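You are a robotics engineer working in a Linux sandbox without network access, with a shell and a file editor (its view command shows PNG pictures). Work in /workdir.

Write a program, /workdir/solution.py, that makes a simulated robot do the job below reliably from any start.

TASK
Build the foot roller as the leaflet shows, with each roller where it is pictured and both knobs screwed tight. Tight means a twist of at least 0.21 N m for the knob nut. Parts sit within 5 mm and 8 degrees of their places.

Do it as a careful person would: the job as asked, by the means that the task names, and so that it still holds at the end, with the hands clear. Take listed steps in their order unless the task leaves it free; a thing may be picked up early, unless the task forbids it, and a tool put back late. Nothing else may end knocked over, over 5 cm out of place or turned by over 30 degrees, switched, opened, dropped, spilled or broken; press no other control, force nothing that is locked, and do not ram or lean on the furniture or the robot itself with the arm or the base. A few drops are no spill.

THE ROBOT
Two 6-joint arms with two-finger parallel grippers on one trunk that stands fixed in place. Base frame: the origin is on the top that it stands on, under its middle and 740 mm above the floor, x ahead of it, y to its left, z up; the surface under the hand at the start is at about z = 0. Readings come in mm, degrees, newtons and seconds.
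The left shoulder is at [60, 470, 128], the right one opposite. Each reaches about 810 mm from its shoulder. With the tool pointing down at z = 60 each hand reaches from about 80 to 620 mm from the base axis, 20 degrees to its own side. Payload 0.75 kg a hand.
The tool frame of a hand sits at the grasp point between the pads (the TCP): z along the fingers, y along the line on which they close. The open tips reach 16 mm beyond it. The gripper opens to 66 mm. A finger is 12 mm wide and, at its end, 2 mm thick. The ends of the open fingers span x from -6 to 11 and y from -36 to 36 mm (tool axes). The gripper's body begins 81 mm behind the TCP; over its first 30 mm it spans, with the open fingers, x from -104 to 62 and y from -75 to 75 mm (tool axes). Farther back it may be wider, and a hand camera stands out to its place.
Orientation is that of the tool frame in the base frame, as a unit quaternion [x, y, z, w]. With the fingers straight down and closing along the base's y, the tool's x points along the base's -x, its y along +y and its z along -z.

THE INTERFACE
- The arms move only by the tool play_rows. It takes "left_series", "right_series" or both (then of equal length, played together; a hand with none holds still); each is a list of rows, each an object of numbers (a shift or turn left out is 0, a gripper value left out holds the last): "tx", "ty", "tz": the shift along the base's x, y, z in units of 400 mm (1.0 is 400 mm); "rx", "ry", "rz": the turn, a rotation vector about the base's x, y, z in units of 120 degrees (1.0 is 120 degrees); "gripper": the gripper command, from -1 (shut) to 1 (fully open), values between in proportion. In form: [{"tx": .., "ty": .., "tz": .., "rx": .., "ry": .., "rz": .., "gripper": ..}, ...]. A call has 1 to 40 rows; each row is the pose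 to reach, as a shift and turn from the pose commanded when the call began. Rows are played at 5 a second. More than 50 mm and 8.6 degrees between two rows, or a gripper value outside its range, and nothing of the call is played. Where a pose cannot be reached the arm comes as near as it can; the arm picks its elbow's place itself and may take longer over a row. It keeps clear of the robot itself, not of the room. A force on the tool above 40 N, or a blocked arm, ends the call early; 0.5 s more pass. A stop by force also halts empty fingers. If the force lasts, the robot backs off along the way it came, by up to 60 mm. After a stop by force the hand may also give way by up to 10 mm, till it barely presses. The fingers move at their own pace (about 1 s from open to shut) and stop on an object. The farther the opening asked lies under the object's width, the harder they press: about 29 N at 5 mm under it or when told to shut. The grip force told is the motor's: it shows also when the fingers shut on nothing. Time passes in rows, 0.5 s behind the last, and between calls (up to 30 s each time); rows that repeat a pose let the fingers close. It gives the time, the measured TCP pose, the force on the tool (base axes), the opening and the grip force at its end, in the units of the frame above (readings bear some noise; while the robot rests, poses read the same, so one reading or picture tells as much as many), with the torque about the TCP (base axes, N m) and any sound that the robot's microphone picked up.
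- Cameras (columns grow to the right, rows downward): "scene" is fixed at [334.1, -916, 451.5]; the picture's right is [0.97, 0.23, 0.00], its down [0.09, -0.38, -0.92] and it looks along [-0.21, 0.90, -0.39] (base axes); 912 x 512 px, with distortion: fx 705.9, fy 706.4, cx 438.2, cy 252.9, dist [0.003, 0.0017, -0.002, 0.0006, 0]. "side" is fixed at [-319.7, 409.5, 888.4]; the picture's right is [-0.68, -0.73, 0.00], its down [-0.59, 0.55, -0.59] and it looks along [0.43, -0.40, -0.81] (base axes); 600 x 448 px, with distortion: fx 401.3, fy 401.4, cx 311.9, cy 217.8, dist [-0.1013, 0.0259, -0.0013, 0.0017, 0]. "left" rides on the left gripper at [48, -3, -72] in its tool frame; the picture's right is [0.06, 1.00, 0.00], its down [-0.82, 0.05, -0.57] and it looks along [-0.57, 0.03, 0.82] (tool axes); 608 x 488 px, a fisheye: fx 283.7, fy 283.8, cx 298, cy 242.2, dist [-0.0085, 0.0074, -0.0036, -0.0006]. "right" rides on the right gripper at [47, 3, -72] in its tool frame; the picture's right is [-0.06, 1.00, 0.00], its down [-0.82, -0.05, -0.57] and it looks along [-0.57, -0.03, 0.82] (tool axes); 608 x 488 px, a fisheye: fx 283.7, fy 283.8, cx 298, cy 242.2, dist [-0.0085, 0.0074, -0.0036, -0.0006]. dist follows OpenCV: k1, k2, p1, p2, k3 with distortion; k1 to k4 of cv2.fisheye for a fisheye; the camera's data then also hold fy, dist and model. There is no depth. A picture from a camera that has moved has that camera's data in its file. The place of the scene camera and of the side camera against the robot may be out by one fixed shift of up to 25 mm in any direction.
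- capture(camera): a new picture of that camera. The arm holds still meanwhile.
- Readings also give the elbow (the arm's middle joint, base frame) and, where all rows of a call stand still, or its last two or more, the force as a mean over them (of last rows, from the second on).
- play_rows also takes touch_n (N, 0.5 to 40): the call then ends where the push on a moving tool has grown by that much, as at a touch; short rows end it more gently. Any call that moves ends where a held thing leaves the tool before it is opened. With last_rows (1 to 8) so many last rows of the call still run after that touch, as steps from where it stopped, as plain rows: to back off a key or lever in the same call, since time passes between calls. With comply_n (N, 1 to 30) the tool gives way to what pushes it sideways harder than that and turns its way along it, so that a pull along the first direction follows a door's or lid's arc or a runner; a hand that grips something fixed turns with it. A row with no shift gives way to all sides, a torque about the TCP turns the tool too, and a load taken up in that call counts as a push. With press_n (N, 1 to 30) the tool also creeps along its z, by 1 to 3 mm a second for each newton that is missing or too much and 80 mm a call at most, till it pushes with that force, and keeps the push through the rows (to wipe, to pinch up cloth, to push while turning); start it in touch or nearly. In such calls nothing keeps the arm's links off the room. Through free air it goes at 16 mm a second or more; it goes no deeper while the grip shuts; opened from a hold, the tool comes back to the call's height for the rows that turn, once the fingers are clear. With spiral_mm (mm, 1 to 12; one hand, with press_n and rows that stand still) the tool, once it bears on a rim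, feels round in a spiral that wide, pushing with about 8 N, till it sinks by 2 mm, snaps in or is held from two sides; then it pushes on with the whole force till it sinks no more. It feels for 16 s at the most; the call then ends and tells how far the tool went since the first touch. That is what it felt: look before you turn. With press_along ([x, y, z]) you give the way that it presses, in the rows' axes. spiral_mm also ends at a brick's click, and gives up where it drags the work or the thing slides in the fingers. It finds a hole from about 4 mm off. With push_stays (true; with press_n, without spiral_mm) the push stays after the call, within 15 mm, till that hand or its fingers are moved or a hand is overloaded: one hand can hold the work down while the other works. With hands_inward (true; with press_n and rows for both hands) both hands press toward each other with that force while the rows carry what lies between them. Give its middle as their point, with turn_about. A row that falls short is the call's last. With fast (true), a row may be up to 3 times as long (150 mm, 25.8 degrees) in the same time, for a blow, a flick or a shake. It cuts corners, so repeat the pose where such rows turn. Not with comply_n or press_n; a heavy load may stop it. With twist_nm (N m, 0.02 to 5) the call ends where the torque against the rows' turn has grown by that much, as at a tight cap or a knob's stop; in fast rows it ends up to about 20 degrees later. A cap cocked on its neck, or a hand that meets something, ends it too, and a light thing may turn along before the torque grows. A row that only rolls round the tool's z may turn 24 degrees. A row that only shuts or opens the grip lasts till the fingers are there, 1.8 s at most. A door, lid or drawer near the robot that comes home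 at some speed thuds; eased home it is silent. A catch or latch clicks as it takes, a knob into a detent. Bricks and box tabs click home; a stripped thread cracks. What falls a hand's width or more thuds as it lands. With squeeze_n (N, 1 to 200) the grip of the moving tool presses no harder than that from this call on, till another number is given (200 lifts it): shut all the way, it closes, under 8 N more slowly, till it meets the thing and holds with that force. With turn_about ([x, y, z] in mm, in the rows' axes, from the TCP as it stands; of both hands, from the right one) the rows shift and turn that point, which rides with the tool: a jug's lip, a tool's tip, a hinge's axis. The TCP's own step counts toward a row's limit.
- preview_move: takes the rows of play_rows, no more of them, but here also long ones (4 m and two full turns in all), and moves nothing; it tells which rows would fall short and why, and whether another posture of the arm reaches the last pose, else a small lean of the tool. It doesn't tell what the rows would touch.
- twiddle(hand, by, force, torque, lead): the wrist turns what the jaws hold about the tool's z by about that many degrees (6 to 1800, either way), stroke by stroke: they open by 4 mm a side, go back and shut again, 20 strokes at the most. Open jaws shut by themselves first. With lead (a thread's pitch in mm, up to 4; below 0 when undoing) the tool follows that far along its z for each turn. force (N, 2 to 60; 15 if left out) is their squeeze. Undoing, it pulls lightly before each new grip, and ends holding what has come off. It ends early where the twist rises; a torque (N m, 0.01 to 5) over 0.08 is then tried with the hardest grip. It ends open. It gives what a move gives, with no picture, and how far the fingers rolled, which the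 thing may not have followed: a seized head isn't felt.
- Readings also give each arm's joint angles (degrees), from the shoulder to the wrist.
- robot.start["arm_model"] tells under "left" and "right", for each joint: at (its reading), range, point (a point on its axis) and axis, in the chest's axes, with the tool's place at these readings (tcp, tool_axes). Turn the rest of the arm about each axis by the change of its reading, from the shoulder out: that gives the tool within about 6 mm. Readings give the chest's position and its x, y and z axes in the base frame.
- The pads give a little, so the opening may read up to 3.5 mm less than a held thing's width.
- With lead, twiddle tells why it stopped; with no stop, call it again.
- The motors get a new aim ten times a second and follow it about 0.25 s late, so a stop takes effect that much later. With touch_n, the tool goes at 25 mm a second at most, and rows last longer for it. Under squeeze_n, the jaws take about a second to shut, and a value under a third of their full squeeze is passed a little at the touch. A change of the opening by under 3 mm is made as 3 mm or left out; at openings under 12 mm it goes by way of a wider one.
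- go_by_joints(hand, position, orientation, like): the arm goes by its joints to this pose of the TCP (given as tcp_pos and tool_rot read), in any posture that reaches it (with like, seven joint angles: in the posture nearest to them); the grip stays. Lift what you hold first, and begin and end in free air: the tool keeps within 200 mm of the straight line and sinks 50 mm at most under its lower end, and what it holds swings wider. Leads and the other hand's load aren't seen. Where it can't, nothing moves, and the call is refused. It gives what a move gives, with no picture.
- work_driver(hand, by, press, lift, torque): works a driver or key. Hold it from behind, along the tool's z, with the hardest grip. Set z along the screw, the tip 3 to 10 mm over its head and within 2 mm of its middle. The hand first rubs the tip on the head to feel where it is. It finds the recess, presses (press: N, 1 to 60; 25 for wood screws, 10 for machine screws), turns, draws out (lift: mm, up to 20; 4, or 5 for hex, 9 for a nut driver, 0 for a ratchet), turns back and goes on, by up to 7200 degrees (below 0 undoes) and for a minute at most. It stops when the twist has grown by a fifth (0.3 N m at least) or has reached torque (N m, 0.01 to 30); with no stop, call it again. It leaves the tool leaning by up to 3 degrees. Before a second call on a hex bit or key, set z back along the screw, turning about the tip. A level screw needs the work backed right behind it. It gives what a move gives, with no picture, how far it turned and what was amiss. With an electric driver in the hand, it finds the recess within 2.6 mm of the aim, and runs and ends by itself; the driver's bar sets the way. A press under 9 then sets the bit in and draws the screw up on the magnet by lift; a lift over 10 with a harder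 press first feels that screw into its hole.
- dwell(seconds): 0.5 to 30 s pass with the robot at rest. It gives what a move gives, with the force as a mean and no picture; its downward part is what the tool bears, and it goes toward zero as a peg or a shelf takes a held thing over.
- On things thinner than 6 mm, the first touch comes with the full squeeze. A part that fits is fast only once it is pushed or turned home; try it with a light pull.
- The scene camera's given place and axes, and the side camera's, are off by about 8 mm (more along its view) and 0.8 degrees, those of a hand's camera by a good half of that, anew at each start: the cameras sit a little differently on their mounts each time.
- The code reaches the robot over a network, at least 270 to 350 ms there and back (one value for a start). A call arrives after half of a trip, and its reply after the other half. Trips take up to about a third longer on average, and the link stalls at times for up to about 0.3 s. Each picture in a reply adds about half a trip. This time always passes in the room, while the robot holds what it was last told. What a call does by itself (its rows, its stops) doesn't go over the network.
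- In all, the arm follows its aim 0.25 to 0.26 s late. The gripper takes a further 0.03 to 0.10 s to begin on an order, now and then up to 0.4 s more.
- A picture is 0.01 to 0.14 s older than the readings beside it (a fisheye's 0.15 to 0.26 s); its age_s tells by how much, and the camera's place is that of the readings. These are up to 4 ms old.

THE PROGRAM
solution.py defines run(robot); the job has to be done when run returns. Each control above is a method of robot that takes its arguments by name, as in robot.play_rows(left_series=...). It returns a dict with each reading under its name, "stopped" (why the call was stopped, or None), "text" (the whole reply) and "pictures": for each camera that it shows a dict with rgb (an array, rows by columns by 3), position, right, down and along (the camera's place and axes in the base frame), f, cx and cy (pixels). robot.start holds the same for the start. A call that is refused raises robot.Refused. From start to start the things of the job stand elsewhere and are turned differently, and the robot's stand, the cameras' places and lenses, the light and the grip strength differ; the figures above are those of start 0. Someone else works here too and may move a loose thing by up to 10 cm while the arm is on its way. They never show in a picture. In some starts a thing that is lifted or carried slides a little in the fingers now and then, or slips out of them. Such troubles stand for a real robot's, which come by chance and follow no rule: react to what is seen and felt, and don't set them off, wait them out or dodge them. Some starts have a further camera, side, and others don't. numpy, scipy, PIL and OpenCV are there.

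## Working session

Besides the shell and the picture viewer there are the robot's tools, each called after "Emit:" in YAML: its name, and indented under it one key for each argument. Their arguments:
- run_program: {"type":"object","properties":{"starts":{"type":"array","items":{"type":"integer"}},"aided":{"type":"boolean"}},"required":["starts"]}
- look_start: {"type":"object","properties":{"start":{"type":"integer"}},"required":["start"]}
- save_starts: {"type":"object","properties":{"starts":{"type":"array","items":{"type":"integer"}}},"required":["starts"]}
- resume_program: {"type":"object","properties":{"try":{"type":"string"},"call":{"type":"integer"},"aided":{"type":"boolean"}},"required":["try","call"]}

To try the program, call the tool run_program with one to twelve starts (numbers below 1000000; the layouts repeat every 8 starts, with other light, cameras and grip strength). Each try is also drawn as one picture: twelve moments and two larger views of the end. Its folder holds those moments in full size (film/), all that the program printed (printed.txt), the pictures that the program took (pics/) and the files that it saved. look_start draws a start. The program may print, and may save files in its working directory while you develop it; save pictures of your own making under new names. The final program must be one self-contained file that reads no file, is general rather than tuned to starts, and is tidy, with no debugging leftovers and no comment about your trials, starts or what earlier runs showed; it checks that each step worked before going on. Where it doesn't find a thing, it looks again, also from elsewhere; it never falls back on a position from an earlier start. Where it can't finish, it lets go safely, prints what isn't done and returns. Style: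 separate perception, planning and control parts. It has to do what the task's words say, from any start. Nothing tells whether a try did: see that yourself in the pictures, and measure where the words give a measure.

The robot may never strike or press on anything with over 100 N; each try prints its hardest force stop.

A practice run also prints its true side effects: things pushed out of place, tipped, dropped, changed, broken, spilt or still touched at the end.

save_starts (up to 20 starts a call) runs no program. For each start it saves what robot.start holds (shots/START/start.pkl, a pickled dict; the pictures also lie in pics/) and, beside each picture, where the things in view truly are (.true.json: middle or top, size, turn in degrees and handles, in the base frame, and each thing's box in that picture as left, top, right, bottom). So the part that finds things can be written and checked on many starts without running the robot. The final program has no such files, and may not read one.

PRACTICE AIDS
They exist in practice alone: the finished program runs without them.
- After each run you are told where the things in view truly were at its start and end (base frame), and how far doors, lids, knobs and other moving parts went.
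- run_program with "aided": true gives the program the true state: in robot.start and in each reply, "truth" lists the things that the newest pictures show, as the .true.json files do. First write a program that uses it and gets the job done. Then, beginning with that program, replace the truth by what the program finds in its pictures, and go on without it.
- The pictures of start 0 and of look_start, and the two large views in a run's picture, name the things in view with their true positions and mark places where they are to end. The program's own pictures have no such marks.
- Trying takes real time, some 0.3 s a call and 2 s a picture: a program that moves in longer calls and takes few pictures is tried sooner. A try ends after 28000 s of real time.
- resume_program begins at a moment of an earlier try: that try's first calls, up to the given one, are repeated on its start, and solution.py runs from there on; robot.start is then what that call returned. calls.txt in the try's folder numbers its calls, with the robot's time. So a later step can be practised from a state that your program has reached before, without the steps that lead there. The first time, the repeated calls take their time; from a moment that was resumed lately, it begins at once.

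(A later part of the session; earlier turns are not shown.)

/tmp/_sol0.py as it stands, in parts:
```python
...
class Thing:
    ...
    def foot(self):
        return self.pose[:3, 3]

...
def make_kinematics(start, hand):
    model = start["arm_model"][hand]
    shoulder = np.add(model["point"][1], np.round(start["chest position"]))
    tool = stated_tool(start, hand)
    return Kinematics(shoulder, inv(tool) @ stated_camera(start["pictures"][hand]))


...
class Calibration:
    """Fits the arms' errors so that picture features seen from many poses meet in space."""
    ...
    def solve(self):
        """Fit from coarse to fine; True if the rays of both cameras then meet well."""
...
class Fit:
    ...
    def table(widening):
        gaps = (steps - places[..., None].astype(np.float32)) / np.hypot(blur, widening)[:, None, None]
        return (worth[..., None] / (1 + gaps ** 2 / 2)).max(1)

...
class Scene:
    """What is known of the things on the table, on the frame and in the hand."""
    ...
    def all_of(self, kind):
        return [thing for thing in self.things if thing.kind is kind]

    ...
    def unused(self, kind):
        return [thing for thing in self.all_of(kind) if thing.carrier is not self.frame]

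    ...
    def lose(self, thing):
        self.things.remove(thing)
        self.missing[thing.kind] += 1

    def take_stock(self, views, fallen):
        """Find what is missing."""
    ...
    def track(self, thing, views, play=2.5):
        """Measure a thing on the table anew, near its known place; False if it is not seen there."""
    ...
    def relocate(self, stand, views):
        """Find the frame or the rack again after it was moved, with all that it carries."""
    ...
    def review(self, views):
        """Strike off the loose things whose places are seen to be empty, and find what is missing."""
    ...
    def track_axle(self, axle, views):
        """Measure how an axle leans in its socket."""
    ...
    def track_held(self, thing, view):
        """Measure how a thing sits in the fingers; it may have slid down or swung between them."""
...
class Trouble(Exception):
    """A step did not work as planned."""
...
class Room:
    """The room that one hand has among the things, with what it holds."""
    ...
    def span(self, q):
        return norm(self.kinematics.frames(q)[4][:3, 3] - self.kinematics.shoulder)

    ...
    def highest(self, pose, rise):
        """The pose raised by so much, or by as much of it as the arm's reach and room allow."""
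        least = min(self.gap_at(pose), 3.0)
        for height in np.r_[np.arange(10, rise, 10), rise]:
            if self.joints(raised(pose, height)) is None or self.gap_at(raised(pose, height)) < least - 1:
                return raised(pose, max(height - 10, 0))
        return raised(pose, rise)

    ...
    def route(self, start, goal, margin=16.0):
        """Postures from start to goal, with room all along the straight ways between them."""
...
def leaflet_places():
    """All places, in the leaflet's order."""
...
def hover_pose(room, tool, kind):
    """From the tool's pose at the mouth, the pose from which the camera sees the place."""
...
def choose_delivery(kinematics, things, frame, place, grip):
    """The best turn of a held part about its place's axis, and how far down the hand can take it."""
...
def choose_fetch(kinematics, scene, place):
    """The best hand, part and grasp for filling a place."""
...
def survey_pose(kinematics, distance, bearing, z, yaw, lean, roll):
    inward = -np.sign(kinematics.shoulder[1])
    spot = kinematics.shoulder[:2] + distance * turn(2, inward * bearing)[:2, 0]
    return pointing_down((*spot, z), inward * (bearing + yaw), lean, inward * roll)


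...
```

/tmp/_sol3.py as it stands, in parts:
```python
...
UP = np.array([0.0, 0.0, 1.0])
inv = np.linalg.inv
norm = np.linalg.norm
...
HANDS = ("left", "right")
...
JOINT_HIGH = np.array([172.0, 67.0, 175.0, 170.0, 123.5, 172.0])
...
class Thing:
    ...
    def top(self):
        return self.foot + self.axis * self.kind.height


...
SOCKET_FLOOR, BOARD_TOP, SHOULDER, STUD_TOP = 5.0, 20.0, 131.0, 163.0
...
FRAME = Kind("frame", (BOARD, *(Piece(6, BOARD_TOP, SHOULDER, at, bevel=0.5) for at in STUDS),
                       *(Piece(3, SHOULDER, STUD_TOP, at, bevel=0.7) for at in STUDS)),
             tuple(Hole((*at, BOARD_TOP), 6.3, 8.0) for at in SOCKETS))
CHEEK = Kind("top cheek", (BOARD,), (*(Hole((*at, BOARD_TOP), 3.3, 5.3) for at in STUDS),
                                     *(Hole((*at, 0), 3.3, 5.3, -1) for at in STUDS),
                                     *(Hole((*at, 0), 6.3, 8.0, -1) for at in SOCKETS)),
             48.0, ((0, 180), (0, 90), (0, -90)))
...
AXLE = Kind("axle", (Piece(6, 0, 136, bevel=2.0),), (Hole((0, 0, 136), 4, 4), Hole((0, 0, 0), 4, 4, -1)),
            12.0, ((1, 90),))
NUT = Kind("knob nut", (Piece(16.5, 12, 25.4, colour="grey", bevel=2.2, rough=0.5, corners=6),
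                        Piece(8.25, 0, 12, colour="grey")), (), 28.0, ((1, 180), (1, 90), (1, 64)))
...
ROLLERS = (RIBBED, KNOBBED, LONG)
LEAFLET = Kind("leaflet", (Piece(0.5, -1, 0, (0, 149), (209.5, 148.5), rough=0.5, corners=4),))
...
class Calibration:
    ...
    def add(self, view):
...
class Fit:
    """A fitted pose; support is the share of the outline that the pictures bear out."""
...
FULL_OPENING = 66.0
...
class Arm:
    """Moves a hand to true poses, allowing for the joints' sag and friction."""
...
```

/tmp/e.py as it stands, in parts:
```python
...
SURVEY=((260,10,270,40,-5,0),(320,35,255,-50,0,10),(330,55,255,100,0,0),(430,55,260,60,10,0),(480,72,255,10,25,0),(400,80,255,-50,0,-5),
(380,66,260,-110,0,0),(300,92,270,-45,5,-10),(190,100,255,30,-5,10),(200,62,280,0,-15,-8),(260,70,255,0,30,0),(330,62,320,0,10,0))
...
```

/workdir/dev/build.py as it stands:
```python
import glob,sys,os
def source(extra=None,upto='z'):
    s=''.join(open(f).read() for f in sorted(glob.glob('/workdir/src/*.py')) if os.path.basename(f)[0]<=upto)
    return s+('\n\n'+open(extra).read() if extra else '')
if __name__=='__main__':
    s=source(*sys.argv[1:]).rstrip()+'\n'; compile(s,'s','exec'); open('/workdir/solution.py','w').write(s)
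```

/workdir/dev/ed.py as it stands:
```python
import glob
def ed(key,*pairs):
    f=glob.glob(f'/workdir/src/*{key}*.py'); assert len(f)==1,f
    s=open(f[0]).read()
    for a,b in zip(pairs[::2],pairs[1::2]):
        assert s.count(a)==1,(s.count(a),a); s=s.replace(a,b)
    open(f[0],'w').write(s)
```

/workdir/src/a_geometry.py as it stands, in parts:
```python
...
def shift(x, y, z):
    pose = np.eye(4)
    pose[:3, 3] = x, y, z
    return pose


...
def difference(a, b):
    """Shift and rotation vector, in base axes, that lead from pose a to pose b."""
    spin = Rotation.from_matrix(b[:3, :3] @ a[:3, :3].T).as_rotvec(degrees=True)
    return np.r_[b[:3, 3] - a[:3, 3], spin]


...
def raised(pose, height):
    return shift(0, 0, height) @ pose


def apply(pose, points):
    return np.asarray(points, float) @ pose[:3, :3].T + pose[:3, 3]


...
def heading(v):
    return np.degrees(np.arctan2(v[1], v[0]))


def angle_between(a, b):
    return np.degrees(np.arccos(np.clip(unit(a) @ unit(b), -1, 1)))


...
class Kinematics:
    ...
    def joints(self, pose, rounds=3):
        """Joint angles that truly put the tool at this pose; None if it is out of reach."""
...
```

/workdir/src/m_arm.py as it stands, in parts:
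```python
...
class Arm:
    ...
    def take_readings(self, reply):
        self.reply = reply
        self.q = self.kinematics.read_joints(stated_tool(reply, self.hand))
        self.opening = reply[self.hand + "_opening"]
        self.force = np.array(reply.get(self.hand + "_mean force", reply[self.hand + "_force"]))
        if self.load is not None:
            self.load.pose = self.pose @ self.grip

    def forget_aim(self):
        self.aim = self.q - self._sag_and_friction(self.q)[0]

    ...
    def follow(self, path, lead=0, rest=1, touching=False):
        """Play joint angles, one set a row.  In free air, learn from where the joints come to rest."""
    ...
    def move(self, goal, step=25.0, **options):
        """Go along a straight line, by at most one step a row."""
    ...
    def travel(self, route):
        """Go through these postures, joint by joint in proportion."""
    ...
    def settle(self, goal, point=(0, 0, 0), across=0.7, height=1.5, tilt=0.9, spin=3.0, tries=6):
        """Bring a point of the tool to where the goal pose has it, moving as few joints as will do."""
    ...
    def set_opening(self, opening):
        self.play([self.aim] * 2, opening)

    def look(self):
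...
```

```bash
cd /workdir/dev; python3 - <<'E'
from ed import ed
ed('f_find',"level = 4.0 if kind is LEAFLET","level = 7.5 if kind is LEAFLET")
ed('h_plan',"STUD_TOP, (24, 0, 35))","STUD_TOP, (22, 0, 16))")
E
cat > ../src/p_job.py <<'E'
# ======================================================================================
# Control: handling the parts
# ======================================================================================


class Hands:
    """Looks for parts, picks them up and puts them down, with one arm at work at a time."""

    def __init__(self, robot):
        self.kinematics = {hand: make_kinematics(robot.start, hand) for hand in HANDS}
        self.arms = {hand: Arm(robot, hand, self.kinematics[hand]) for hand in HANDS}
        self.arm = self.arms[HANDS[0]]
        self.scene = Scene()

    def room(self, without=(), loaded=True):
        arm = self.arm
        things = [thing for thing in self.scene.things if thing not in without]
        load = arm.load.kind if loaded and arm.load else None
        return Room(arm.kinematics, things, arm.opening, load, arm.grip)

    def go(self, pose):
        room = self.room()
        goal = room.joints(pose)
        if goal is None:
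            raise Trouble("a pose is out of reach")
        self.arm.travel(room.route(self.arm.q, goal))

    def rise(self, height, step=20.0):
        """Go straight up, as far as reach allows."""
        arm, room = self.arm, self.room()
        for way in np.arange(height, 2, -8):
            q = arm.kinematics.joints(raised(arm.pose, way))
            if q is not None and room.span(q) < LONGEST_SPAN + 5 and q[4] < JOINT_HIGH[4] - 2:
                arm.move(raised(arm.pose, way), step, lead=1)
                return

    def park(self):
        self.go(survey_pose(self.arm.kinematics, *AT_REST))

    def use(self, hand):
        if self.arm.hand != hand:
            self.park()
            self.arm = self.arms[hand]

    def survey(self):
        """Picture the table from many sides, calibrate the arms from that and find the things."""
        calibration, views = Calibration(self.kinematics), []

        def visit(arm, *spot):
            arm.travel([arm.q, arm.kinematics.joints(survey_pose(arm.kinematics, *spot))])

        for arm in self.arms.values():
            arm.travel([arm.q, arm.q - (0, max(285 - arm.pose[2, 3], 5) / 7, 0, 0, 0, 0)])
            visit(arm, *AT_REST)
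        for variation in ((0, 0, 0, 0, 0, 0), (-20, -8, 15, 25, 4, 0), (10, -15, 5, -25, 8, 0)):
            for arm in self.arms.values():
                for spot in SURVEY:
                    visit(arm, *np.add(spot, variation))
                    views.append(arm.look())
                    calibration.add(views[-1])
                visit(arm, *AT_REST)
            if calibration.solve():
                self.scene = Scene()
                self.scene.take_stock(views[-2 * len(SURVEY):], fallen=False)
                if not +self.scene.missing:
                    return
        if not self.scene.all_of(FRAME):
            raise Trouble("the frame was not found")

    def search(self, near):
        """Look for what is missing, first around where it was, then all over the table."""
        spots = [(hand, survey_pose(self.kinematics[hand], *spot)) for hand in HANDS for spot in SURVEY]
        spots.sort(key=lambda spot: norm(spot[1][:2, 3] - near[:2]))
        for group in (spots[:4], spots[:12], spots):
            views = []
            for hand, pose in sorted(group, key=lambda spot: (spot[0] != self.arm.hand, abs(spot[1][1, 3]))):
                self.use(hand)
                if self.arm.opening < FULL_OPENING - 4:
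                    self.arm.set_opening(FULL_OPENING)
                self.go(pose)
                views.append(self.arm.look())
            self.scene.review(views)
            if not +self.scene.missing:
                return

    def sight(self, thing, first):
        """Look at a part that is to be picked up; it must still be about where it was."""
        before, view = thing.pose, self.arm.look()
        if first:
            self.scene.review([view])
        seen = thing in self.scene.things and self.scene.track(thing.carrier or thing, [view])
        if thing.carrier:
            seen = self.scene.track_axle(thing, [view])
        if not seen:
            if thing in self.scene.things and not thing.carrier:
                self.scene.lose(thing)
            raise Trouble(f"the {thing.kind.name} is not where it was")
        if norm(difference(before, thing.pose)[:3]) > 10:
            raise Trouble(f"the {thing.kind.name} has been moved")

    def pick(self, grasp):
        self.use(grasp.hand)
        arm, thing = self.arm, grasp.thing
        grip = inv(grasp.pose) @ thing.pose
        arm.set_opening(grasp.opening)
        self.go(self.room([thing]).highest(grasp.pose, max(200 - grasp.pose[2, 3], 85)))
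        self.sight(thing, first=True)
        crown = max(apply(thing.pose, piece.points)[:, 2].max() for piece in thing.kind.pieces)
        over = crown + 30 - grasp.pose[2, 3]
        arm.move(raised(thing.pose @ inv(grip), over), rest=2)
        self.sight(thing, first=False)
        pose = thing.pose @ inv(grip)
        arm.settle(raised(pose, over), across=1.6, height=5, tilt=1.2, spin=1.5, tries=3)
        arm.move(raised(pose, 1.5), 9, lead=1)
        arm.settle(pose, across=1.3, height=1.8, tilt=1.2, spin=1.5, tries=4)
        miss = apply(inv(arm.pose), pose[:3, 3])
        if norm(miss) < 7:
            arm.set_opening(0)
        if abs(arm.opening - thing.kind.width) > 4.5:
            arm.set_opening(grasp.opening)
            self.rise(over + 20)
            raise Trouble(f"the {thing.kind.name} was not gripped")
        self.scene.things.remove(thing)
        thing.carrier = None
        arm.load, arm.grip = thing, shift(miss[0], 0, miss[2]) @ grip
        self.rise(32, 6)
        self.rise(ABOVE_ALL - thing.foot[2])
        self.check_grip(arm.look())

    def check_grip(self, view):
        arm = self.arm
        seen = self.scene.track_held(arm.load, view)
        arm.grip = inv(view.tool) @ arm.load.pose
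        return seen

    def release(self):
        """Let go of the held part and lift the fingers off it."""
        arm, thing = self.arm, self.arm.load
        arm.follow([arm.q], touching=True)
        arm.load = None
        arm.set_opening(thing.kind.width + 10)
        self.scene.things.append(thing)
        self.rise(max(thing.top[2] + 22 - arm.pose[2, 3], 15), 8)
        return thing

    def note_slip(self):
        thing, self.arm.load = self.arm.load, None
        self.scene.missing[thing.kind] += 1
        self.search(thing.foot)


# ======================================================================================
# Control: the assembly
# ======================================================================================


class Builder(Hands):
    """Fills the leaflet's places one by one."""

    def __init__(self, robot):
        super().__init__(robot)
        self.robot = robot
        self.places = leaflet_places()

    def axle_of(self, place):
        return next(p.part for p in self.places if p.kind is AXLE and p.foot[:2] == place.foot[:2])

    def level(self):
        """Height of the held part's foot over the frame's."""
        return self.arm.load.foot[2] - self.scene.frame.foot[2]

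    def target(self, place, spin, height):
        """The tool's pose that has the held part in line with its place, at this height."""
        pose = place.pose(self.scene.frame, height, spin)
        if place.kind in ROLLERS:
            axle = self.axle_of(place)
            pose[:3, 3] = axle.foot + axle.axis * (height - SOCKET_FLOOR)
        return pose @ inv(self.arm.grip)

    def approach(self, place):
        """Carry the held part to where the camera sees its place, and measure both."""
        arm, scene = self.arm, self.scene
        for _ in range(4):
            delivery = choose_delivery(arm.kinematics, scene.things, scene.frame, place, arm.grip)
            if delivery.pose is None:
                raise Trouble(f"the place of the {place.name} cannot be reached with this grip")
            room = self.room()
            hover = hover_pose(room, delivery.pose, place.kind)
            if place.kind is AXLE and norm(hover[:2, 3] - arm.pose[:2, 3]) > 15:
                self.go(room.highest(hover, 115))
                if not self.measure_frame(arm.look(), 10):
                    continue
                arm.move(hover, 18, rest=2)
            else:
                self.go(hover)
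            view = arm.look()
            if not self.measure_frame(view, 10):
                continue
            if place.kind in ROLLERS:
                scene.track_axle(self.axle_of(place), [view])
            tool = self.target(place, delivery.spin, HANDLING[place.kind].mouth)
            if norm(difference(tool, delivery.pose)) < 9:
                return delivery
        raise Trouble("the frame was not seen clearly")

    def measure_frame(self, view, leeway):
        """Measure the held part and the frame; True if the frame is about where it was."""
        frame, before = self.scene.frame, self.scene.frame.pose
        load = [self.arm.load] if self.arm.load else []
        if load:
            self.check_grip(view)
        self.scene.things += load
        seen = self.scene.track(frame, [view]) or self.scene.relocate(frame, [view])
        self.scene.things = [thing for thing in self.scene.things if thing not in load]
        return seen and norm(difference(before, frame.pose)) < leeway

    def line_up(self, place, spin):
        """Bring the held part just over the mouth of its place."""
        arm, height = self.arm, HANDLING[place.kind].mouth + 7
        if place.kind is not AXLE:
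            arm.move(self.target(place, spin, max(self.level() - 15, height + 5)), 15)
        for _ in range(4):
            goal = self.target(place, spin, height)
            if norm(difference(arm.pose, goal)) > 4:
                arm.move(goal, 8)
            arm.settle(goal, arm.grip[:3, 3], height=2, spin=0.35 if place.kind is CHEEK else 3)
            if arm.pushing:
                self.rise(15, 6)
            self.check_grip(arm.look())
            miss = (self.target(place, spin, height) @ arm.grip)[:3, 3] - arm.load.foot
            if norm(miss[:2]) < 1.3 and abs(miss[2]) < 4:
                return

    def insert(self, place):
        """Bring the held part down into or onto its place; it is still held afterward."""
        arm, mouth = self.arm, HANDLING[place.kind].mouth
        for _ in range(4):
            delivery = self.approach(place)
            self.line_up(place, delivery.spin)
            arm.move(self.target(place, delivery.spin, mouth - 13), 3, lead=1, touching=True)
            if self.level() < mouth - 6:
                arm.move(self.target(place, delivery.spin, delivery.height), 6, touching=True)
                self.check_grip(arm.look())
                if self.level() < mouth - 8:
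                    return
            arm.follow([arm.q], touching=True)
            self.rise(mouth + 25 - self.level(), 6)
        raise Trouble(f"the {place.name} does not go into place")

    def screw(self, place):
        arm = self.arm
        delivery = self.approach(place)
        self.line_up(place, delivery.spin)
        arm.move(self.target(place, delivery.spin, STUD_TOP - 6), 2.5, lead=1, touching=True)
        arm.look()
        arm.load = None
        for _ in range(5):
            arm.take_readings(self.robot.twiddle(hand=arm.hand, by=1800, force=15, torque=0.35, lead=1.0))
            arm.forget_aim()
            arm.look()
        raise SystemExit

    def fill(self, place):
        if self.arm.load is None:
            if not self.scene.unused(place.kind):
                self.search(self.arm.pose[:3, 3])
            grasp = choose_fetch(self.kinematics, self.scene, place)
            if grasp.pose is None:
                raise Trouble(f"no {place.kind.name} can be fetched")
            self.pick(grasp)
        if place.kind is NUT:
            self.screw(place)
        else:
            self.insert(place)
        place.part = self.release()
        place.part.pose, place.part.carrier = place.pose(self.scene.frame, place.foot[2]), self.scene.frame
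        self.rise(205 - self.arm.pose[2, 3])
        view = self.arm.look()
        self.measure_frame(view, 10)
        if place.kind is AXLE:
            self.scene.track_axle(place.part, [view])
        place.done = True

    def build(self):
        self.survey()
        for place in self.places:
            for attempt in range(4):
                try:
                    self.fill(place)
                    break
                except Slipped as trouble:
                    print(trouble)
                    self.note_slip()
                except Trouble as trouble:
                    print(trouble)
            else:
                return


def run(robot):
    Builder(robot).build()
E
cat > wrap.py <<'E'
import pickle,time,functools,traceback
np.set_printoptions(precision=1,suppress=True,linewidth=200,floatmode='fixed')
OUT=open('out.txt','w'); G={'n':0,'t':0,'truth':None,'B':None}; FITS=[]; STATES={}; MOVES=[]
def say(*a): print(f"#{G['n']} {G['t']:.0f}s",*a,file=OUT,flush=True)
class Proxy:
    def __init__(s,r): s.r=r; s.start=r.start; s.Refused=r.Refused
    def __getattr__(s,k):
        f=getattr(s.r,k)
        def g(**a):
            G['n']+=1; x=f(**a); G['t']=x.get('time_s',G['t']); G['truth']=x.get('truth') or G['truth']
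            extra=[l for l in x['text'].split('\n') if l and not l.startswith(('time_s','left_','right_','chest','left joints','right joints'))]
            if k!='capture' and (extra or x.get('stopped')): say('   ',k,'|'.join(extra)[:400])
            if k=='twiddle': say('    tw',a,x[a['hand']+'_torque'],x[a['hand']+'_force'],x[a['hand']+'_tcp_pos'],x[a['hand']+'_opening'])
            return x
        return g
def vec(p): return np.r_[p[:3,3],heading(p[:3,0]),angle_between(p[:3,2],UP)]
def terr(t):
    c=[x for x in G['truth'] or [] if x['name'].endswith(t.kind.name)]
    if not c: return ''
    x=min(c,key=lambda x:norm(x['centre']-t.middle)); return f"err{t.middle-x['centre']} ttilt {x['tilt']} tyaw {x['yaw']:.0f}"
def hook(cls,name,after=None,before=None):
    f=getattr(cls,name)
    @functools.wraps(f)
    def g(s,*a,**k):
        b=before(s,*a,**k) if before else None
        r=f(s,*a,**k)
        if after: after(s,r,b,*a,**k)
        return r
    setattr(cls,name,g)
_fit=fit
def fit(*a,**k):
    r=_fit(*a,**k); G['fit']=r; G.setdefault('fits',[]).append(r); return r
def dump(sc): return [(t.kind.name,t.pose,t.carrier.kind.name if t.carrier else None) for t in sc.things]
def rec(tag):
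    def before(s,t,vs,*a,**k): G['fits']=[]; return t.pose,dump(s)
    def after(s,r,b,t,vs,*a,**k):
        vs=vs if isinstance(vs,list) else [vs]; f=next((x for x in G['fits'] if np.allclose(x.pose,t.pose)),max(G['fits'],key=lambda x:x.support,default=Fit(t.pose)))
        FITS.append(dict(tag=tag,n=G['n'],kind=t.kind.name,before=b[0],scene=b[1],pose=t.pose,views=[(v.n,v.hand,v.opening) for v in vs],ok=r,support=f.support,truth=G['truth']))
        say('  ',tag,t.kind.name,'ok' if r else 'FAIL',f'{f.support:.2f}/{f.count}',vec(t.pose),'d',difference(b[0],t.pose)[:3],terr(t))
    return dict(before=before,after=after)
for n in('track','track_axle','track_held','relocate'): hook(Scene,n,**rec(n))
hook(Scene,'lose',before=lambda s,t:say('  LOSE',t.kind.name,vec(t.pose)))
hook(Scene,'take_stock',before=lambda s,*a,**k:len(s.things),after=lambda s,r,b,*a,**k:say('  stock',[(t.kind.name,vec(t.pose),terr(t)) for t in s.things[b:]] if b else len(s.things),'missing',[k.name for k in +s.missing]))
def _look(s,v,b): v.n=G['n']; G.setdefault('views',{})[v.n]=(v.hand,v.opening)
hook(Arm,'look',after=_look)
def _settle(s,r,b,goal,point=(0,0,0),**k): say('   settle',r,G['n']-b,apply(goal,point)-apply(s.pose,point),difference(s.pose,goal)[3:],'F',s.force)
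hook(Arm,'settle',before=lambda s,*a,**k:G['n'],after=_settle)
def _move(s,r,b,goal,*a,**k):
    if k.get('touching') or s.pushing: say('   move miss',difference(goal,s.pose),'F',s.force,'foot',s.load.foot if s.load else '', 'PUSH' if s.pushing and not k.get('touching') else '')
hook(Arm,'move',after=_move)
hook(Arm,'play',before=lambda s,*a,**k:(s.q.copy(),s.aim.copy()),after=lambda s,r,b,aims,*a,**k:MOVES.append((G['n'],s.hand,b[0],b[1],np.array(aims),s.q.copy(),s.force,s.load.kind.name if s.load else None,s.opening,G['t'])))
hook(Arm,'set_opening',after=lambda s,r,b,o,**k:o==0 and say('   grip',s.opening))
hook(Hands,'pick',before=lambda s,g,*a,**k:say(' pick',g.thing.kind.name,g.hand,vec(g.pose),f'cost {g.cost:.1f}'))
def _fill(s,p):
    say('FILL',p.name)
    STATES[G['n']]=dict(things=dump(s.scene),done=[p.done for p in s.places],hand=s.arm.hand,aim={h:a.aim.copy() for h,a in s.arms.items()},missing=[k.name for k in s.scene.missing.elements()],load=s.arm.load and (s.arm.load.kind.name,s.arm.grip))
hook(Builder,'fill',before=_fill)
_ti=Trouble.__init__
def _t(s,*a): say('TROUBLE',*a); _ti(s,*a)
Trouble.__init__=_t
hook(Builder,'__init__',before=lambda s,r:G.__setitem__('B',s))
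_run=run
def run(robot):
    try: _run(Proxy(robot)); say('END',sum(p.done for p in G['B'].places),'cpu',round(time.process_time()))
    except SystemExit: pass
    except BaseException: say('CRASH',traceback.format_exc()); raise
    finally:
        K=G['B'].kinematics
        pickle.dump(dict(err={h:K[h].errors for h in HANDS},mount={h:K[h].mount for h in HANDS},sh={h:K[h].shoulder for h in HANDS},fits=FITS,states=STATES,moves=MOVES,views=G.get('views')),open('cal.pkl','wb'))
E
python3 build.py wrap.py
```

```text
(no output)
```

Emit:
run_program:
  starts: [0,3]
  aided: true

```text
start 0: the program ran to its end; ended at 1072 s after 617 calls; force stops 0; side effects: none; picture: runs/010_start0/film.png
truly, at the start (base frame, mm): roller frame middle [173.0, -23.0, 82.0], turned -96.0 degrees; axle middle [246.0, 236.0, 73.0], turned -93.0 degrees; axle middle [243.0, 190.0, 73.0], turned -93.0 degrees; axle middle [241.0, 144.0, 73.0], turned -93.0 degrees; ribbed roller middle [10.0, 141.0, 14.0], turned -88.0 degrees; knobbed roller middle [-3.0, -111.0, 14.0], turned -110.0 degrees; knobbed roller middle [82.0, -229.0, 14.0], turned -119.0 degrees; ribbed roller middle [102.0, 240.0, 14.0], turned -54.0 degrees; ribbed roller middle [170.0, 184.0, 14.0], turned -79.0 degrees; knobbed roller middle [92.0, -164.0, 14.0], turned -81.0 degrees; knobbed roller middle [166.0, -262.0, 14.0], turned -77.0 degrees; ribbed roller middle [164.0, 285.0, 14.0], turned -89.0 degrees; long roller middle [43.0, 339.0, 27.0], turned -101.0 degrees; long roller middle [114.0, -348.0, 27.0], turned -71.0 degrees; top cheek middle [232.0, -293.0, 10.0], turned -92.0 degrees; knob nut middle [85.0, 124.0, 13.0], turned -99.0 degrees
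truly, at the end (base frame, mm): roller frame middle [173.0, -23.0, 82.0], turned -97.0 degrees; axle middle [211.0, 88.0, 30.0], turned -16.0 degrees; axle middle [182.0, -24.0, 73.0], turned -5.0 degrees; axle middle [176.0, -76.0, 73.0], turned -3.0 degrees; ribbed roller middle [10.0, 141.0, 14.0], turned -88.0 degrees; knobbed roller middle [-3.0, -111.0, 14.0], turned -110.0 degrees; knobbed roller middle [82.0, -229.0, 14.0], turned -119.0 degrees; ribbed roller middle [176.0, -76.0, 61.0], turned -53.0 degrees; ribbed roller middle [179.0, 15.0, 39.0], turned -98.0 degrees; knobbed roller middle [65.0, 7.0, 18.0], turned -166.0 degrees; knobbed roller middle [175.0, -76.0, 34.0], turned -17.0 degrees; ribbed roller middle [94.0, 91.0, 19.0], turned -83.0 degrees; long roller middle [43.0, 339.0, 27.0], turned -101.0 degrees; long roller middle [181.0, -25.0, 47.0], turned -83.0 degrees; top cheek middle [232.0, -293.0, 10.0], turned -92.0 degrees; knob nut middle [85.0, 131.0, 13.0], turned -101.0 degrees
the long roller was not gripped
the long roller was not gripped
the long roller was not gripped
the long roller was not gripped

start 3: the program ran to its end; ended at 1734 s after 1109 calls; force stops 0; side effects: none; picture: runs/010_start3/film.png
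truly, at the start (base frame, mm): roller frame middle [158.0, 7.0, 82.0], turned -111.0 degrees; axle middle [365.0, 258.0, 73.0], turned -120.0 degrees; axle middle [342.0, 218.0, 73.0], turned -120.0 degrees; axle middle [319.0, 178.0, 73.0], turned -120.0 degrees; ribbed roller middle [58.0, 176.0, 14.0], turned -101.0 degrees; knobbed roller middle [26.0, -177.0, 14.0], turned -77.0 degrees; knobbed roller middle [104.0, -277.0, 14.0], turned -89.0 degrees; ribbed roller middle [84.0, 286.0, 14.0], turned -92.0 degrees; ribbed roller middle [232.0, 171.0, 14.0], turned -84.0 degrees; knobbed roller middle [93.0, -185.0, 14.0], turned -115.0 degrees; knobbed roller middle [166.0, -213.0, 14.0], turned -90.0 degrees; ribbed roller middle [146.0, 269.0, 14.0], turned -122.0 degrees; long roller middle [221.0, 367.0, 27.0], turned -57.0 degrees; long roller middle [71.0, -347.0, 27.0], turned -86.0 degrees; top cheek middle [263.0, -290.0, 10.0], turned -97.0 degrees; knob nut middle [52.0, 96.0, 13.0], turned -72.0 degrees
truly, at the end (base frame, mm): roller frame middle [158.0, 7.0, 82.0], turned -111.0 degrees; axle middle [148.0, -45.0, 73.0], turned -76.0 degrees; axle middle [166.0, 4.0, 73.0], turned -71.0 degrees; axle middle [184.0, 52.0, 73.0], turned -100.0 degrees; ribbed roller middle [58.0, 176.0, 14.0], turned -101.0 degrees; knobbed roller middle [26.0, -177.0, 14.0], turned -77.0 degrees; knobbed roller middle [123.0, -288.0, 14.0], turned -61.0 degrees; ribbed roller middle [184.0, 51.0, 88.0], turned -107.0 degrees; ribbed roller middle [148.0, -46.0, 61.0], turned -66.0 degrees; knobbed roller middle [184.0, 51.0, 61.0], turned -155.0 degrees; knobbed roller middle [148.0, -45.0, 34.0], turned -80.0 degrees; ribbed roller middle [184.0, 51.0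, 34.0], turned 175.0 degrees; long roller middle [167.0, 4.0, 47.0], turned -127.0 degrees; long roller middle [71.0, -347.0, 27.0], turned -86.0 degrees; top cheek middle [263.0, -290.0, 10.0], turned -97.0 degrees; knob nut middle [52.0, 96.0, 13.0], turned -72.0 degrees
the right axle does not go into place
the middle axle does not go into place
the knobbed roller slipped out of the fingers
the ribbed roller of step 4 does not go into place
the ribbed roller of step 4 does not go into place
the long roller was not gripped
the long roller was not gripped
the long roller was not gripped
the long roller was not gripped
```

```bash
cd /workdir/runs; sed -n '1,200p' 010_start0/out.txt | grep -n FILL | head -8; awk '/FILL left axle/,/FILL long/' 010_start0/out.txt | sed 's/  */ /g' | cut -c1-170; tail -12 010_start0/out.txt | sed 's/  */ /g'| cut -c1-330
```

```text
2:#56 143s FILL right axle
60:#173 332s FILL middle axle
87:#218 410s FILL left axle
147:#330 583s FILL ribbed roller of step 3
170:#368 648s FILL long roller of step 3
198:#418 734s FILL knobbed roller of step 3
#218 410s FILL left axle
#218 410s pick axle left [245.5 235.6 116.5 131.4 165.0] cost 0.0
#221 416s track rack ok 0.65/127 [242.8 188.6 -1.1 86.3 0.0] d [ 0.3 -1.1 -0.6] 
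#221 416s track_axle axle ok 0.66/82 [245.9 234.7 3.9 0.0 0.2] d [0.1 0.1 0.0] err[ 0.2 -1.4 -1.1] ttilt 0 tyaw -93
#223 423s track rack ok 0.58/132 [241.9 187.2 -1.7 86.3 0.0] d [-1.0 -1.4 -0.6] 
#223 423s track_axle axle ok 0.66/112 [244.8 233.5 3.4 0.0 0.4] d [-0.2 0.2 0.1] err[-1.5 -2.2 -1.6] ttilt 0 tyaw -93
#223 423s settle True 0 [-0.8 0.5 0.9] [-0.3 -0.4 -0.1] F [-1.8 1.6 -1.2]
#224 426s settle True 0 [-0.4 1.0 -1.5] [-0.2 -0.1 0.0] F [ 0.7 -0.3 1.2]
#225 428s grip 10.5
#228 435s track_held axle ok 0.70/93 [243.2 234.2 187.2 -0.7 1.2] d [3.3 3.9 1.8] err[-1.7 -0.9 0.2] ttilt 0 tyaw -94
#230 439s track_held axle ok 0.70/93 [183.3 25.2 182.9 52.7 1.0] d [ 0.0 -0.1 0.5] err[-2.1 -0.6 -0.1] ttilt 2 tyaw -41
#230 439s track frame ok 0.79/155 [170.6 -21.8 2.1 -97.1 0.0] d [-0.4 -0.5 -0.0] err[-2.4 1.2 1.6] ttilt 0 tyaw -97
#232 443s track_held axle ok 0.66/93 [186.1 27.0 68.4 52.7 1.7] d [0.3 0.1 0.5] err[-1.8 -0.3 0.3] ttilt 2 tyaw -41
#232 443s track frame ok 0.72/185 [170.7 -21.9 1.4 -97.2 0.0] d [ 0.1 -0.1 -0.6] err[-2.3 1.1 0.9] ttilt 0 tyaw -97
#233 447s settle True 0 [-0.0 -0.6 0.1] [ 0.3 -0.0 -0.2] F [ 0.5 -0.9 0.9]
#234 447s track_held axle ok 0.73/75 [185.4 26.3 28.5 53.1 0.6] d [ 0.3 -0.8 -0.2] err[-0.8 -1.0 0.5] ttilt 0 tyaw -40
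#238 453s settle True 4 [0.5 0.0 0.3] [ 0.4 -0.1 -1.2] F [-0.2 -0.3 -0.8]
#239 453s track_held axle ok 0.74/84 [183.9 26.9 28.5 54.0 0.2] d [-0.1 0.5 -0.3] err[-0.9 -1.1 0.5] ttilt 0 tyaw -40
#241 456s settle True 2 [-0.1 -0.3 -0.5] [-0.3 0.4 0.4] F [ 1.3 -1.6 -1.6]
#242 456s track_held axle ok 0.75/84 [184.4 27.3 29.2 52.5 0.6] d [-0.0 0.5 -0.1] err[-1.1 -0.2 0.2] ttilt 1 tyaw -41
#243 458s settle True 1 [-0.3 -0.4 0.9] [-0.6 0.3 -1.3] F [-0.2 -0.4 0.6]
#244 458s track_held axle ok 0.75/90 [184.6 26.9 28.1 54.1 0.5] d [ 0.0 -0.1 0.1] err[-1.8 -0.5 0.1] ttilt 1 tyaw -39
#245 462s move miss [-2.1 -7.2 10.4 -1.9 -0.1 -0.1] F [-0.4 -3.0 15.8] foot [183.9 17.5 18.8] 
#249 468s track_held axle ok 0.68/99 [179.4 30.0 66.6 67.5 2.1] d [-1.8 4.8 -1.4] err[-1.1 -0.3 -2.5] ttilt 2 tyaw -27
#249 468s track frame ok 0.70/233 [170.7 -22.3 1.0 -97.1 0.0] d [ 0.0 -0.4 -0.4] err[-2.3 0.7 0.5] ttilt 0 tyaw -97
#254 477s settle True 4 [ 0.6 -0.3 1.3] [-0.0 -0.1 0.3] F [-1.1 1.1 0.1]
#255 477s track_held axle ok 0.67/99 [184.2 27.8 30.1 67.8 0.5] d [-0.3 0.8 2.9] err[-1.5 0.3 1.1] ttilt 0 tyaw -27
#259 483s settle True 4 [ 0.5 -0.1 0.6] [-0.6 -0.5 -0.5] F [-0.3 2.1 -1.8]
#260 483s track_held axle ok 0.66/99 [184.5 26.6 27.8 68.5 0.6] d [ 0.0 0.0 -0.1] err[-1.0 -0.0 0.8] ttilt 0 tyaw -26
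#266 491s settle False 6 [0.2 1.1 0.7] [-0.2 0.2 -0.5] F [ 1.2 -3.4 -0.2]
#267 491s track_held axle ok 0.67/99 [184.7 25.6 27.8 68.3 0.3] d [-0.0 0.1 0.0] err[-1.6 -0.4 0.8] ttilt 0 tyaw -27
#273 500s settle False 6 [ 0.8 -0.8 0.5] [-0.4 0.6 -1.4] F [ 0.5 -2.1 -0.6]
#274 500s track_held axle ok 0.66/99 [184.0 26.9 28.0 69.3 0.8] d [ 0.0 -0.1 0.0] err[-1.9 -0.3 0.0] ttilt 1 tyaw -26
#275 504s move miss [ 1.5 -4.6 11.6 -1.6 -0.4 -0.0] F [ 1.2 -0.3 13.2] foot [188.1 20.2 19.5] 
#279 510s track_held axle ok 0.67/108 [182.2 31.6 62.0 52.9 3.3] d [-2.1 6.2 -4.2] err[-1.3 -1.0 -4.1] ttilt 4 tyaw -45
#279 510s track frame ok 0.75/166 [170.8 -22.0 1.3 -97.1 0.0] d [0.1 0.3 0.2] err[-2.2 1.0 0.8] ttilt 0 tyaw -97
#282 516s settle True 2 [ 0.2 -0.2 -0.2] [ 0.1 -0.4 -1.3] F [ 1.2 -2.9 0.3]
#283 516s track_held axle ok 0.66/55 [184.2 27.2 34.4 54.2 0.5] d [-0.3 0.5 5.0] err[-1.2 -0.6 0.4] ttilt 1 tyaw -44
#286 521s settle True 2 [-0.3 -0.0 1.9] [-0.1 0.2 0.5] F [-0.5 1.6 0.3]
#287 521s track_held axle ok 0.84/13 [185.3 26.6 26.9 52.4 0.3] d [0.1 0.1 0.1] err[-1.1 -0.4 0.9] ttilt 0 tyaw -46
#289 524s settle True 2 [0.0 0.6 1.1] [ 0.1 0.0 -0.8] F [0.3 0.5 0.4]
#290 524s track_held axle ok 0.71/57 [184.8 26.9 27.8 53.8 0.4] d [ 0.1 1.0 -0.1] err[-1.6 -0.2 0.8] ttilt 0 tyaw -45
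#292 528s settle True 2 [-0.6 0.2 0.2] [-0.1 0.2 -2.0] F [ 0.6 -2.0 -1.1]
#293 528s track_held axle ok 0.70/62 [186.0 25.9 29.2 54.9 0.3] d [-0.1 0.4 -0.2] err[-1.3 -0.2 0.2] ttilt 0 tyaw -44
#294 532s move miss [-0.6 -6.3 11.4 -1.9 -0.3 -0.0] F [-0.5 -1.8 15.1] foot [185.9 18.4 19.7] 
#298 538s track_held axle ok 0.67/115 [183.3 31.7 67.7 52.5 3.1] d [-0.8 5.7 -0.6] err[-1.6 0.0 -0.4] ttilt 4 tyaw -47
#298 538s track frame ok 0.71/166 [170.6 -21.6 1.6 -97.1 0.0] d [-0.1 0.5 0.3] err[-2.4 1.4 1.1] ttilt 0 tyaw -97
#305 549s settle True 6 [ 0.5 -0.2 -0.3] [-0.1 0.3 0.8] F [ 1.4 -1.4 -1.4]
#306 549s track_held axle ok 0.78/35 [184.1 27.0 -5.1 52.2 0.3] d [ 0.1 0.0 -35.0] err[ -1.2 0.2 -35.1] ttilt 0 tyaw -47
#308 553s settle True 1 [-0.5 0.2 -1.2] [0.1 0.2 0.5] F [ 0.3 0.5 -3.0]
#309 553s track_held axle ok 0.53/140 [184.9 25.7 36.6 52.5 0.9] d [ 0.1 -0.9 6.0] err[ -1.6 -0.4 -29.4] ttilt 0 tyaw -47
#314 561s settle True 4 [-0.6 0.4 -0.1] [-0.0 0.2 0.8] F [ 0.0 -1.4 -1.1]
#315 561s track_held axle ok 0.57/131 [185.2 25.8 29.8 52.2 0.5] d [ 0.2 -0.4 0.4] err[ -1.1 -0.7 -29.2] ttilt 1 tyaw -48
#321 570s settle False 6 [ 1.8 0.5 -0.1] [-0.1 -0.4 -0.9] F [ 0.6 -0.6 -0.7]
#322 570s track_held axle ok 0.58/111 [182.5 29.3 35.4 53.8 2.4] d [-0.6 3.3 5.9] err[ -1.7 -0.4 -23.6] ttilt 1 tyaw -46
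#323 574s move miss [-1.7 -1.9 3.2 -0.7 -0.1 -0.3] F [ 0.6 -3.8 -0.2] foot [184.1 25.1 11.8] 
#324 576s move miss [-1.3 -1.6 2.8 -0.5 0.1 -0.0] F [ 0.9 -0.7 1.0] foot [184.1 26.0 9.4] 
#325 576s track_held axle ok 0.70/54 [183.1 24.3 9.8 52.9 0.7] d [ 0.2 -0.1 -0.2] err[ -1.0 -0.9 -23.2] ttilt 2 tyaw -47
#330 583s track frame ok 0.80/122 [170.5 -21.5 1.8 -97.1 0.0] d [-0.2 0.1 0.2] err[-2.5 1.5 1.3] ttilt 0 tyaw -97
#330 583s track_axle axle FAIL 0.28/91 [185.5 28.9 6.8 -97.1 0.0] d [0.0 0.0 0.0] err[ 3.5 52.9 1.8] ttilt 0 tyaw -6
#330 583s FILL ribbed roller of step 3
#330 583s pick ribbed roller left [163.7 285.1 22.5 120.0 168.0] cost 2.7
#333 590s track ribbed roller ok 0.79/72 [164.0 285.4 1.5 0.0 0.0] d [0.4 0.3 0.0] err[0.0 0.4 1.0] ttilt 0 tyaw -89
#335 594s track ribbed roller ok 0.70/212 [164.2 286.0 1.9 0.0 0.0] d [0.2 0.6 0.4] err[0.2 1.0 1.4] ttilt 0 tyaw -89
#336 596s settle True 1 [ 0.8 -0.5 0.4] [-0.2 0.0 -0.1] F [ 1.1 -1.3 -1.0]
#337 598s settle True 0 [-1.0 0.4 -1.0] [-0.4 -0.1 0.0] F [-0.2 -0.4 0.4]
#338 600s grip 35.8
#341 606s track_held ribbed roller ok 0.65/202 [162.1 285.3 181.8 -0.5 0.6] d [-0.1 0.8 -2.0] err[-0.7 1.3 1.3] ttilt 1 tyaw -90
#343 611s track_held ribbed roller ok 0.66/200 [194.0 3.7 186.8 -7.0 0.2] d [-0.0 -0.0 -0.1] err[-2.0 0.7 1.3] ttilt 1 tyaw -97
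#343 611s track frame ok 0.66/145 [170.7 -21.3 2.1 -97.0 0.0] d [0.2 0.1 0.2] err[-2.3 1.7 1.6] ttilt 0 tyaw -97
#343 611s track_axle axle FAIL 0.29/65 [185.7 29.0 7.1 -97.0 0.0] d [0.0 0.0 0.0] err[ 3.7 53.0 2.1] ttilt 0 tyaw -6
#345 615s settle True 0 [ 0.6 -0.2 0.4] [-0.1 0.0 0.2] F [ 0.3 -1.9 2.0]
#346 615s track_held ribbed roller ok 0.64/200 [184.4 27.6 149.8 -7.2 0.1] d [ 0.1 0.0 -0.0] err[-1.6 0.6 1.3] ttilt 1 tyaw -97
#350 621s settle True 4 [-0.6 0.3 -0.7] [ 0.0 0.3 -0.5] F [ 0.7 -2.7 -0.2]
#351 621s track_held ribbed roller ok 0.63/201 [185.4 27.1 151.0 -6.5 0.4] d [-0.1 0.0 0.0] err[-1.7 1.2 1.5] ttilt 1 tyaw -96
#354 626s settle True 3 [-0.6 -0.2 0.5] [-0.3 0.2 0.1] F [-0.8 2.2 0.6]
#355 626s track_held ribbed roller ok 0.65/200 [185.5 27.7 149.5 -7.1 0.5] d [ 0.0 -0.0 -0.0] err[-1.6 0.7 1.0] ttilt 1 tyaw -97
#359 632s settle True 4 [0.2 0.1 0.9] [-0.5 0.1 0.0] F [-0.1 1.8 0.1]
#360 632s track_held ribbed roller ok 0.63/200 [184.7 27.2 149.5 -7.0 0.4] d [ 0.1 -0.0 -0.0] err[-1.4 0.2 1.0] ttilt 1 tyaw -97
#361 636s move miss [ 1.5 -2.1 2.4 -0.4 -0.2 0.1] F [-0.4 -1.4 1.6] foot [187.3 26.7 132.4] 
#362 639s move miss [ 2.3 -2.5 2.9 -0.5 -0.2 0.5] F [ 0.7 -0.4 0.7] foot [188.0 26.3 90.0] 
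#363 639s track_held ribbed roller ok 0.59/106 [186.5 25.4 90.7 -6.6 0.9] d [-0.1 0.2 0.7] err[-1.5 1.7 1.2] ttilt 1 tyaw -96
#368 648s track frame ok 0.63/155 [170.8 -22.0 2.2 -97.2 0.0] d [ 0.1 -0.7 0.1] err[-2.2 1.0 1.7] ttilt 0 tyaw -97
#368 648s FILL long roller of step 3
#604 1052s pick long roller left [ 43.6 339.4 44.3 90.0 168.0] cost 1.7
#607 1056s track long roller ok 0.70/83 [ 43.0 339.4 0.2 0.0 0.0] d [-0.6 -0.0 -0.0] err[0.0 0.4 0.2] ttilt 0 tyaw -101
#609 1059s track long roller ok 0.65/218 [ 43.7 339.1 0.1 0.0 0.0] d [ 0.7 -0.3 -0.2] err[0.7 0.1 0.1] ttilt 0 tyaw -101
#610 1061s settle True 1 [-0.4 -0.7 -0.2] [-0.2 -0.1 0.2] F [-0.8 0.6 0.7]
#611 1063s play_rows left hand out of reach, approached as far as the arm can: row 6 (row 6: the arm would meet the robot's body; short by 3.0 mm and 0.0 degrees)
#612 1064s play_rows left hand out of reach, approached as far as the arm can: row 1 (row 1: the arm would meet the robot's body; short by 16.0 mm and 1.0 degrees)
#613 1066s play_rows left hand out of reach, approached as far as the arm can: row 1 (row 1: the arm would meet the robot's body; short by 14.0 mm and 1.0 degrees)
#614 1067s play_rows left hand out of reach, approached as far as the arm can: row 1 (row 1: the arm would meet the robot's body; short by 14.0 mm and 1.0 degrees)
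#615 1068s play_rows left hand out of reach, approached as far as the arm can: row 1 (row 1: the arm would meet the robot's body; short by 14.0 mm and 1.0 degrees)
#615 1068s settle False 4 [ 0.2 1.2 -13.7] [-0.1 0.2 0.3] F [-0.1 1.5 2.3]
#617 1071s TROUBLE the long roller was not gripped
#617 1071s END 9 cpu 38
```

```bash
cd /workdir/runs; sed -n '8,34p' 010_start3/out.txt | sed 's/  */ /g' | cut -c1-170; grep -A8 -B4 slipped 010_start3/out.txt | sed 's/  */ /g'| cut -c1-230
```

```text
#62 162s settle True 1 [-0.9 0.3 0.1] [-0.2 -0.0 0.4] F [ 3.2 -0.8 1.0]
#63 165s settle True 0 [ 0.5 -0.8 -1.8] [0.0 0.3 0.2] F [-0.1 -1.1 1.8]
#64 167s grip 10.5
#67 173s track_held axle ok 0.77/90 [362.0 261.8 186.7 0.9 0.5] d [0.7 1.9 1.5] err[-1.3 3.3 -0.3] ttilt 0 tyaw -120
#69 179s track_held axle ok 0.68/92 [153.6 -45.0 178.9 39.7 0.9] d [-0.1 -1.3 -4.2] err[ 3.5 1.0 -4.1] ttilt 1 tyaw -81
#69 179s track frame ok 0.79/149 [ 159.8 10.0 2.1 -109.9 0.0] d [-0.2 -0.1 -0.2] err[1.8 3.0 1.6] ttilt 0 tyaw -111
#71 183s track_held axle ok 0.74/91 [149.0 -43.2 67.1 40.2 0.1] d [-0.0 1.3 3.7] err[3.1 0.9 0.1] ttilt 1 tyaw -80
#71 183s track frame ok 0.73/238 [ 159.8 9.6 1.6 -109.8 0.0] d [-0.1 -0.4 -0.5] err[1.8 2.6 1.1] ttilt 0 tyaw -111
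#77 192s settle True 5 [-0.5 -0.3 0.8] [0.2 0.1 1.7] F [-0.9 -2.7 -1.5]
#78 192s track_held axle ok 0.71/91 [150.8 -43.4 28.4 38.5 0.1] d [-0.2 0.3 0.0] err[2.9 1.7 0.4] ttilt 1 tyaw -82
#84 201s settle False 6 [ 0.0 -0.5 4.8] [-0.3 -0.3 0.6] F [-0.1 1.6 -0.3]
#85 201s track_held axle ok 0.71/91 [150.4 -43.6 24.0 39.7 0.4] d [-0.0 0.0 0.0] err[2.9 1.3 0.0] ttilt 1 tyaw -81
#87 204s settle True 1 [ 0.1 -0.2 0.8] [-0.1 -0.0 -0.9] F [ 0.2 -1.2 -1.7]
#88 204s track_held axle ok 0.72/91 [150.7 -44.2 28.5 41.1 0.1] d [-0.0 0.0 -0.0] err[3.8 0.9 0.5] ttilt 1 tyaw -79
#89 206s settle True 1 [ 0.1 -0.5 -1.9] [-0.1 0.1 -0.6] F [ 0.3 -0.3 -3.0]
#90 206s track_held axle ok 0.71/91 [150.7 -43.7 31.1 40.8 0.0] d [-0.1 0.1 -0.0] err[3.7 1.3 0.1] ttilt 1 tyaw -80
#91 210s move miss [ 1.0 -4.7 11.3 -1.5 -0.2 -0.3] F [-1.2 -1.2 10.9] foot [151.7 -49.8 19.9] 
#95 216s track_held axle ok 0.74/96 [151.2 -41.6 68.3 40.0 1.4] d [-0.6 3.9 0.4] err[3.6 1.7 0.3] ttilt 1 tyaw -80
#95 216s track frame ok 0.73/231 [ 159.8 9.5 1.8 -109.8 0.0] d [ 0.1 -0.1 0.2] err[1.8 2.5 1.3] ttilt 0 tyaw -111
#97 220s settle True 1 [-0.3 0.6 0.1] [-0.2 -0.2 0.2] F [-0.7 -0.1 1.4]
#98 220s track_held axle ok 0.73/96 [150.7 -44.2 28.5 40.1 0.5] d [-0.2 0.3 -0.1] err[3.1 1.3 0.5] ttilt 0 tyaw -80
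#100 224s settle True 2 [0.2 0.5 1.7] [-0.7 -0.4 0.1] F [ 0.2 -2.6 -0.9]
#101 224s track_held axle ok 0.71/96 [150.5 -44.9 27.7 40.2 0.8] d [ 0.0 0.1 -0.1] err[3.0 1.4 0.7] ttilt 0 tyaw -80
#105 230s settle True 3 [-0.6 0.3 0.8] [-0.2 -0.0 0.5] F [-0.4 0.8 0.8]
#106 230s track_held axle ok 0.73/96 [151.5 -44.6 28.2 39.8 0.1] d [-0.0 -0.0 0.0] err[3.6 1.4 0.2] ttilt 1 tyaw -80
#112 238s settle True 6 [-0.1 0.6 0.0] [ 0.2 -0.3 -0.3] F [ 0.0 -1.4 -2.1]
#113 238s track_held axle ok 0.72/96 [150.9 -45.1 29.2 40.7 0.5] d [-0.0 0.0 -0.0] err[3.2 1.3 0.2] ttilt 1 tyaw -80
#559 912s settle True 1 [-1.2 -0.3 0.0] [-0.1 0.1 -0.2] F [ 0.5 2.3 -0.3]
#562 917s settle True 2 [ 0.3 0.2 -0.5] [-0.3 -0.2 -0.0] F [ 0.3 1.8 -0.9]
#563 919s grip 36.8
#565 925s play_rows heard: thud|stopped in row 11 (right hand): the held thing left the tool; the commanded pose is now the measured one
#565 925s TROUBLE the knobbed roller slipped out of the fingers
#574 944s stock [('knobbed roller', array([ 127.5, -284.6, 0.5, 0.0, 0.0]), 'err[ 4.5 3.4 -0.0] ttilt 0 tyaw -61')] missing []
#574 944s FILL knobbed roller of step 3
#574 944s pick knobbed roller right [ 170.0 -209.8 22.3 -120.0 180.0] cost 2.4
#577 949s track knobbed roller ok 0.81/67 [ 170.0 -209.6 1.3 0.0 0.0] d [-0.0 0.2 -0.0] err[4.0 3.4 0.8] ttilt 0 tyaw -90
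#579 953s track knobbed roller ok 0.71/199 [ 170.1 -209.6 1.0 0.0 0.0] d [ 0.1 0.1 -0.3] err[4.1 3.4 0.5] ttilt 0 tyaw -90
#580 954s settle True 1 [ 0.2 -0.7 -0.4] [-0.1 -0.2 0.1] F [0.2 1.4 1.8]
#581 957s settle True 0 [ 0.8 0.4 -1.1] [ 0.3 0.2 -0.2] F [ 1.0 -0.3 1.7]
#582 959s grip 35.8
```

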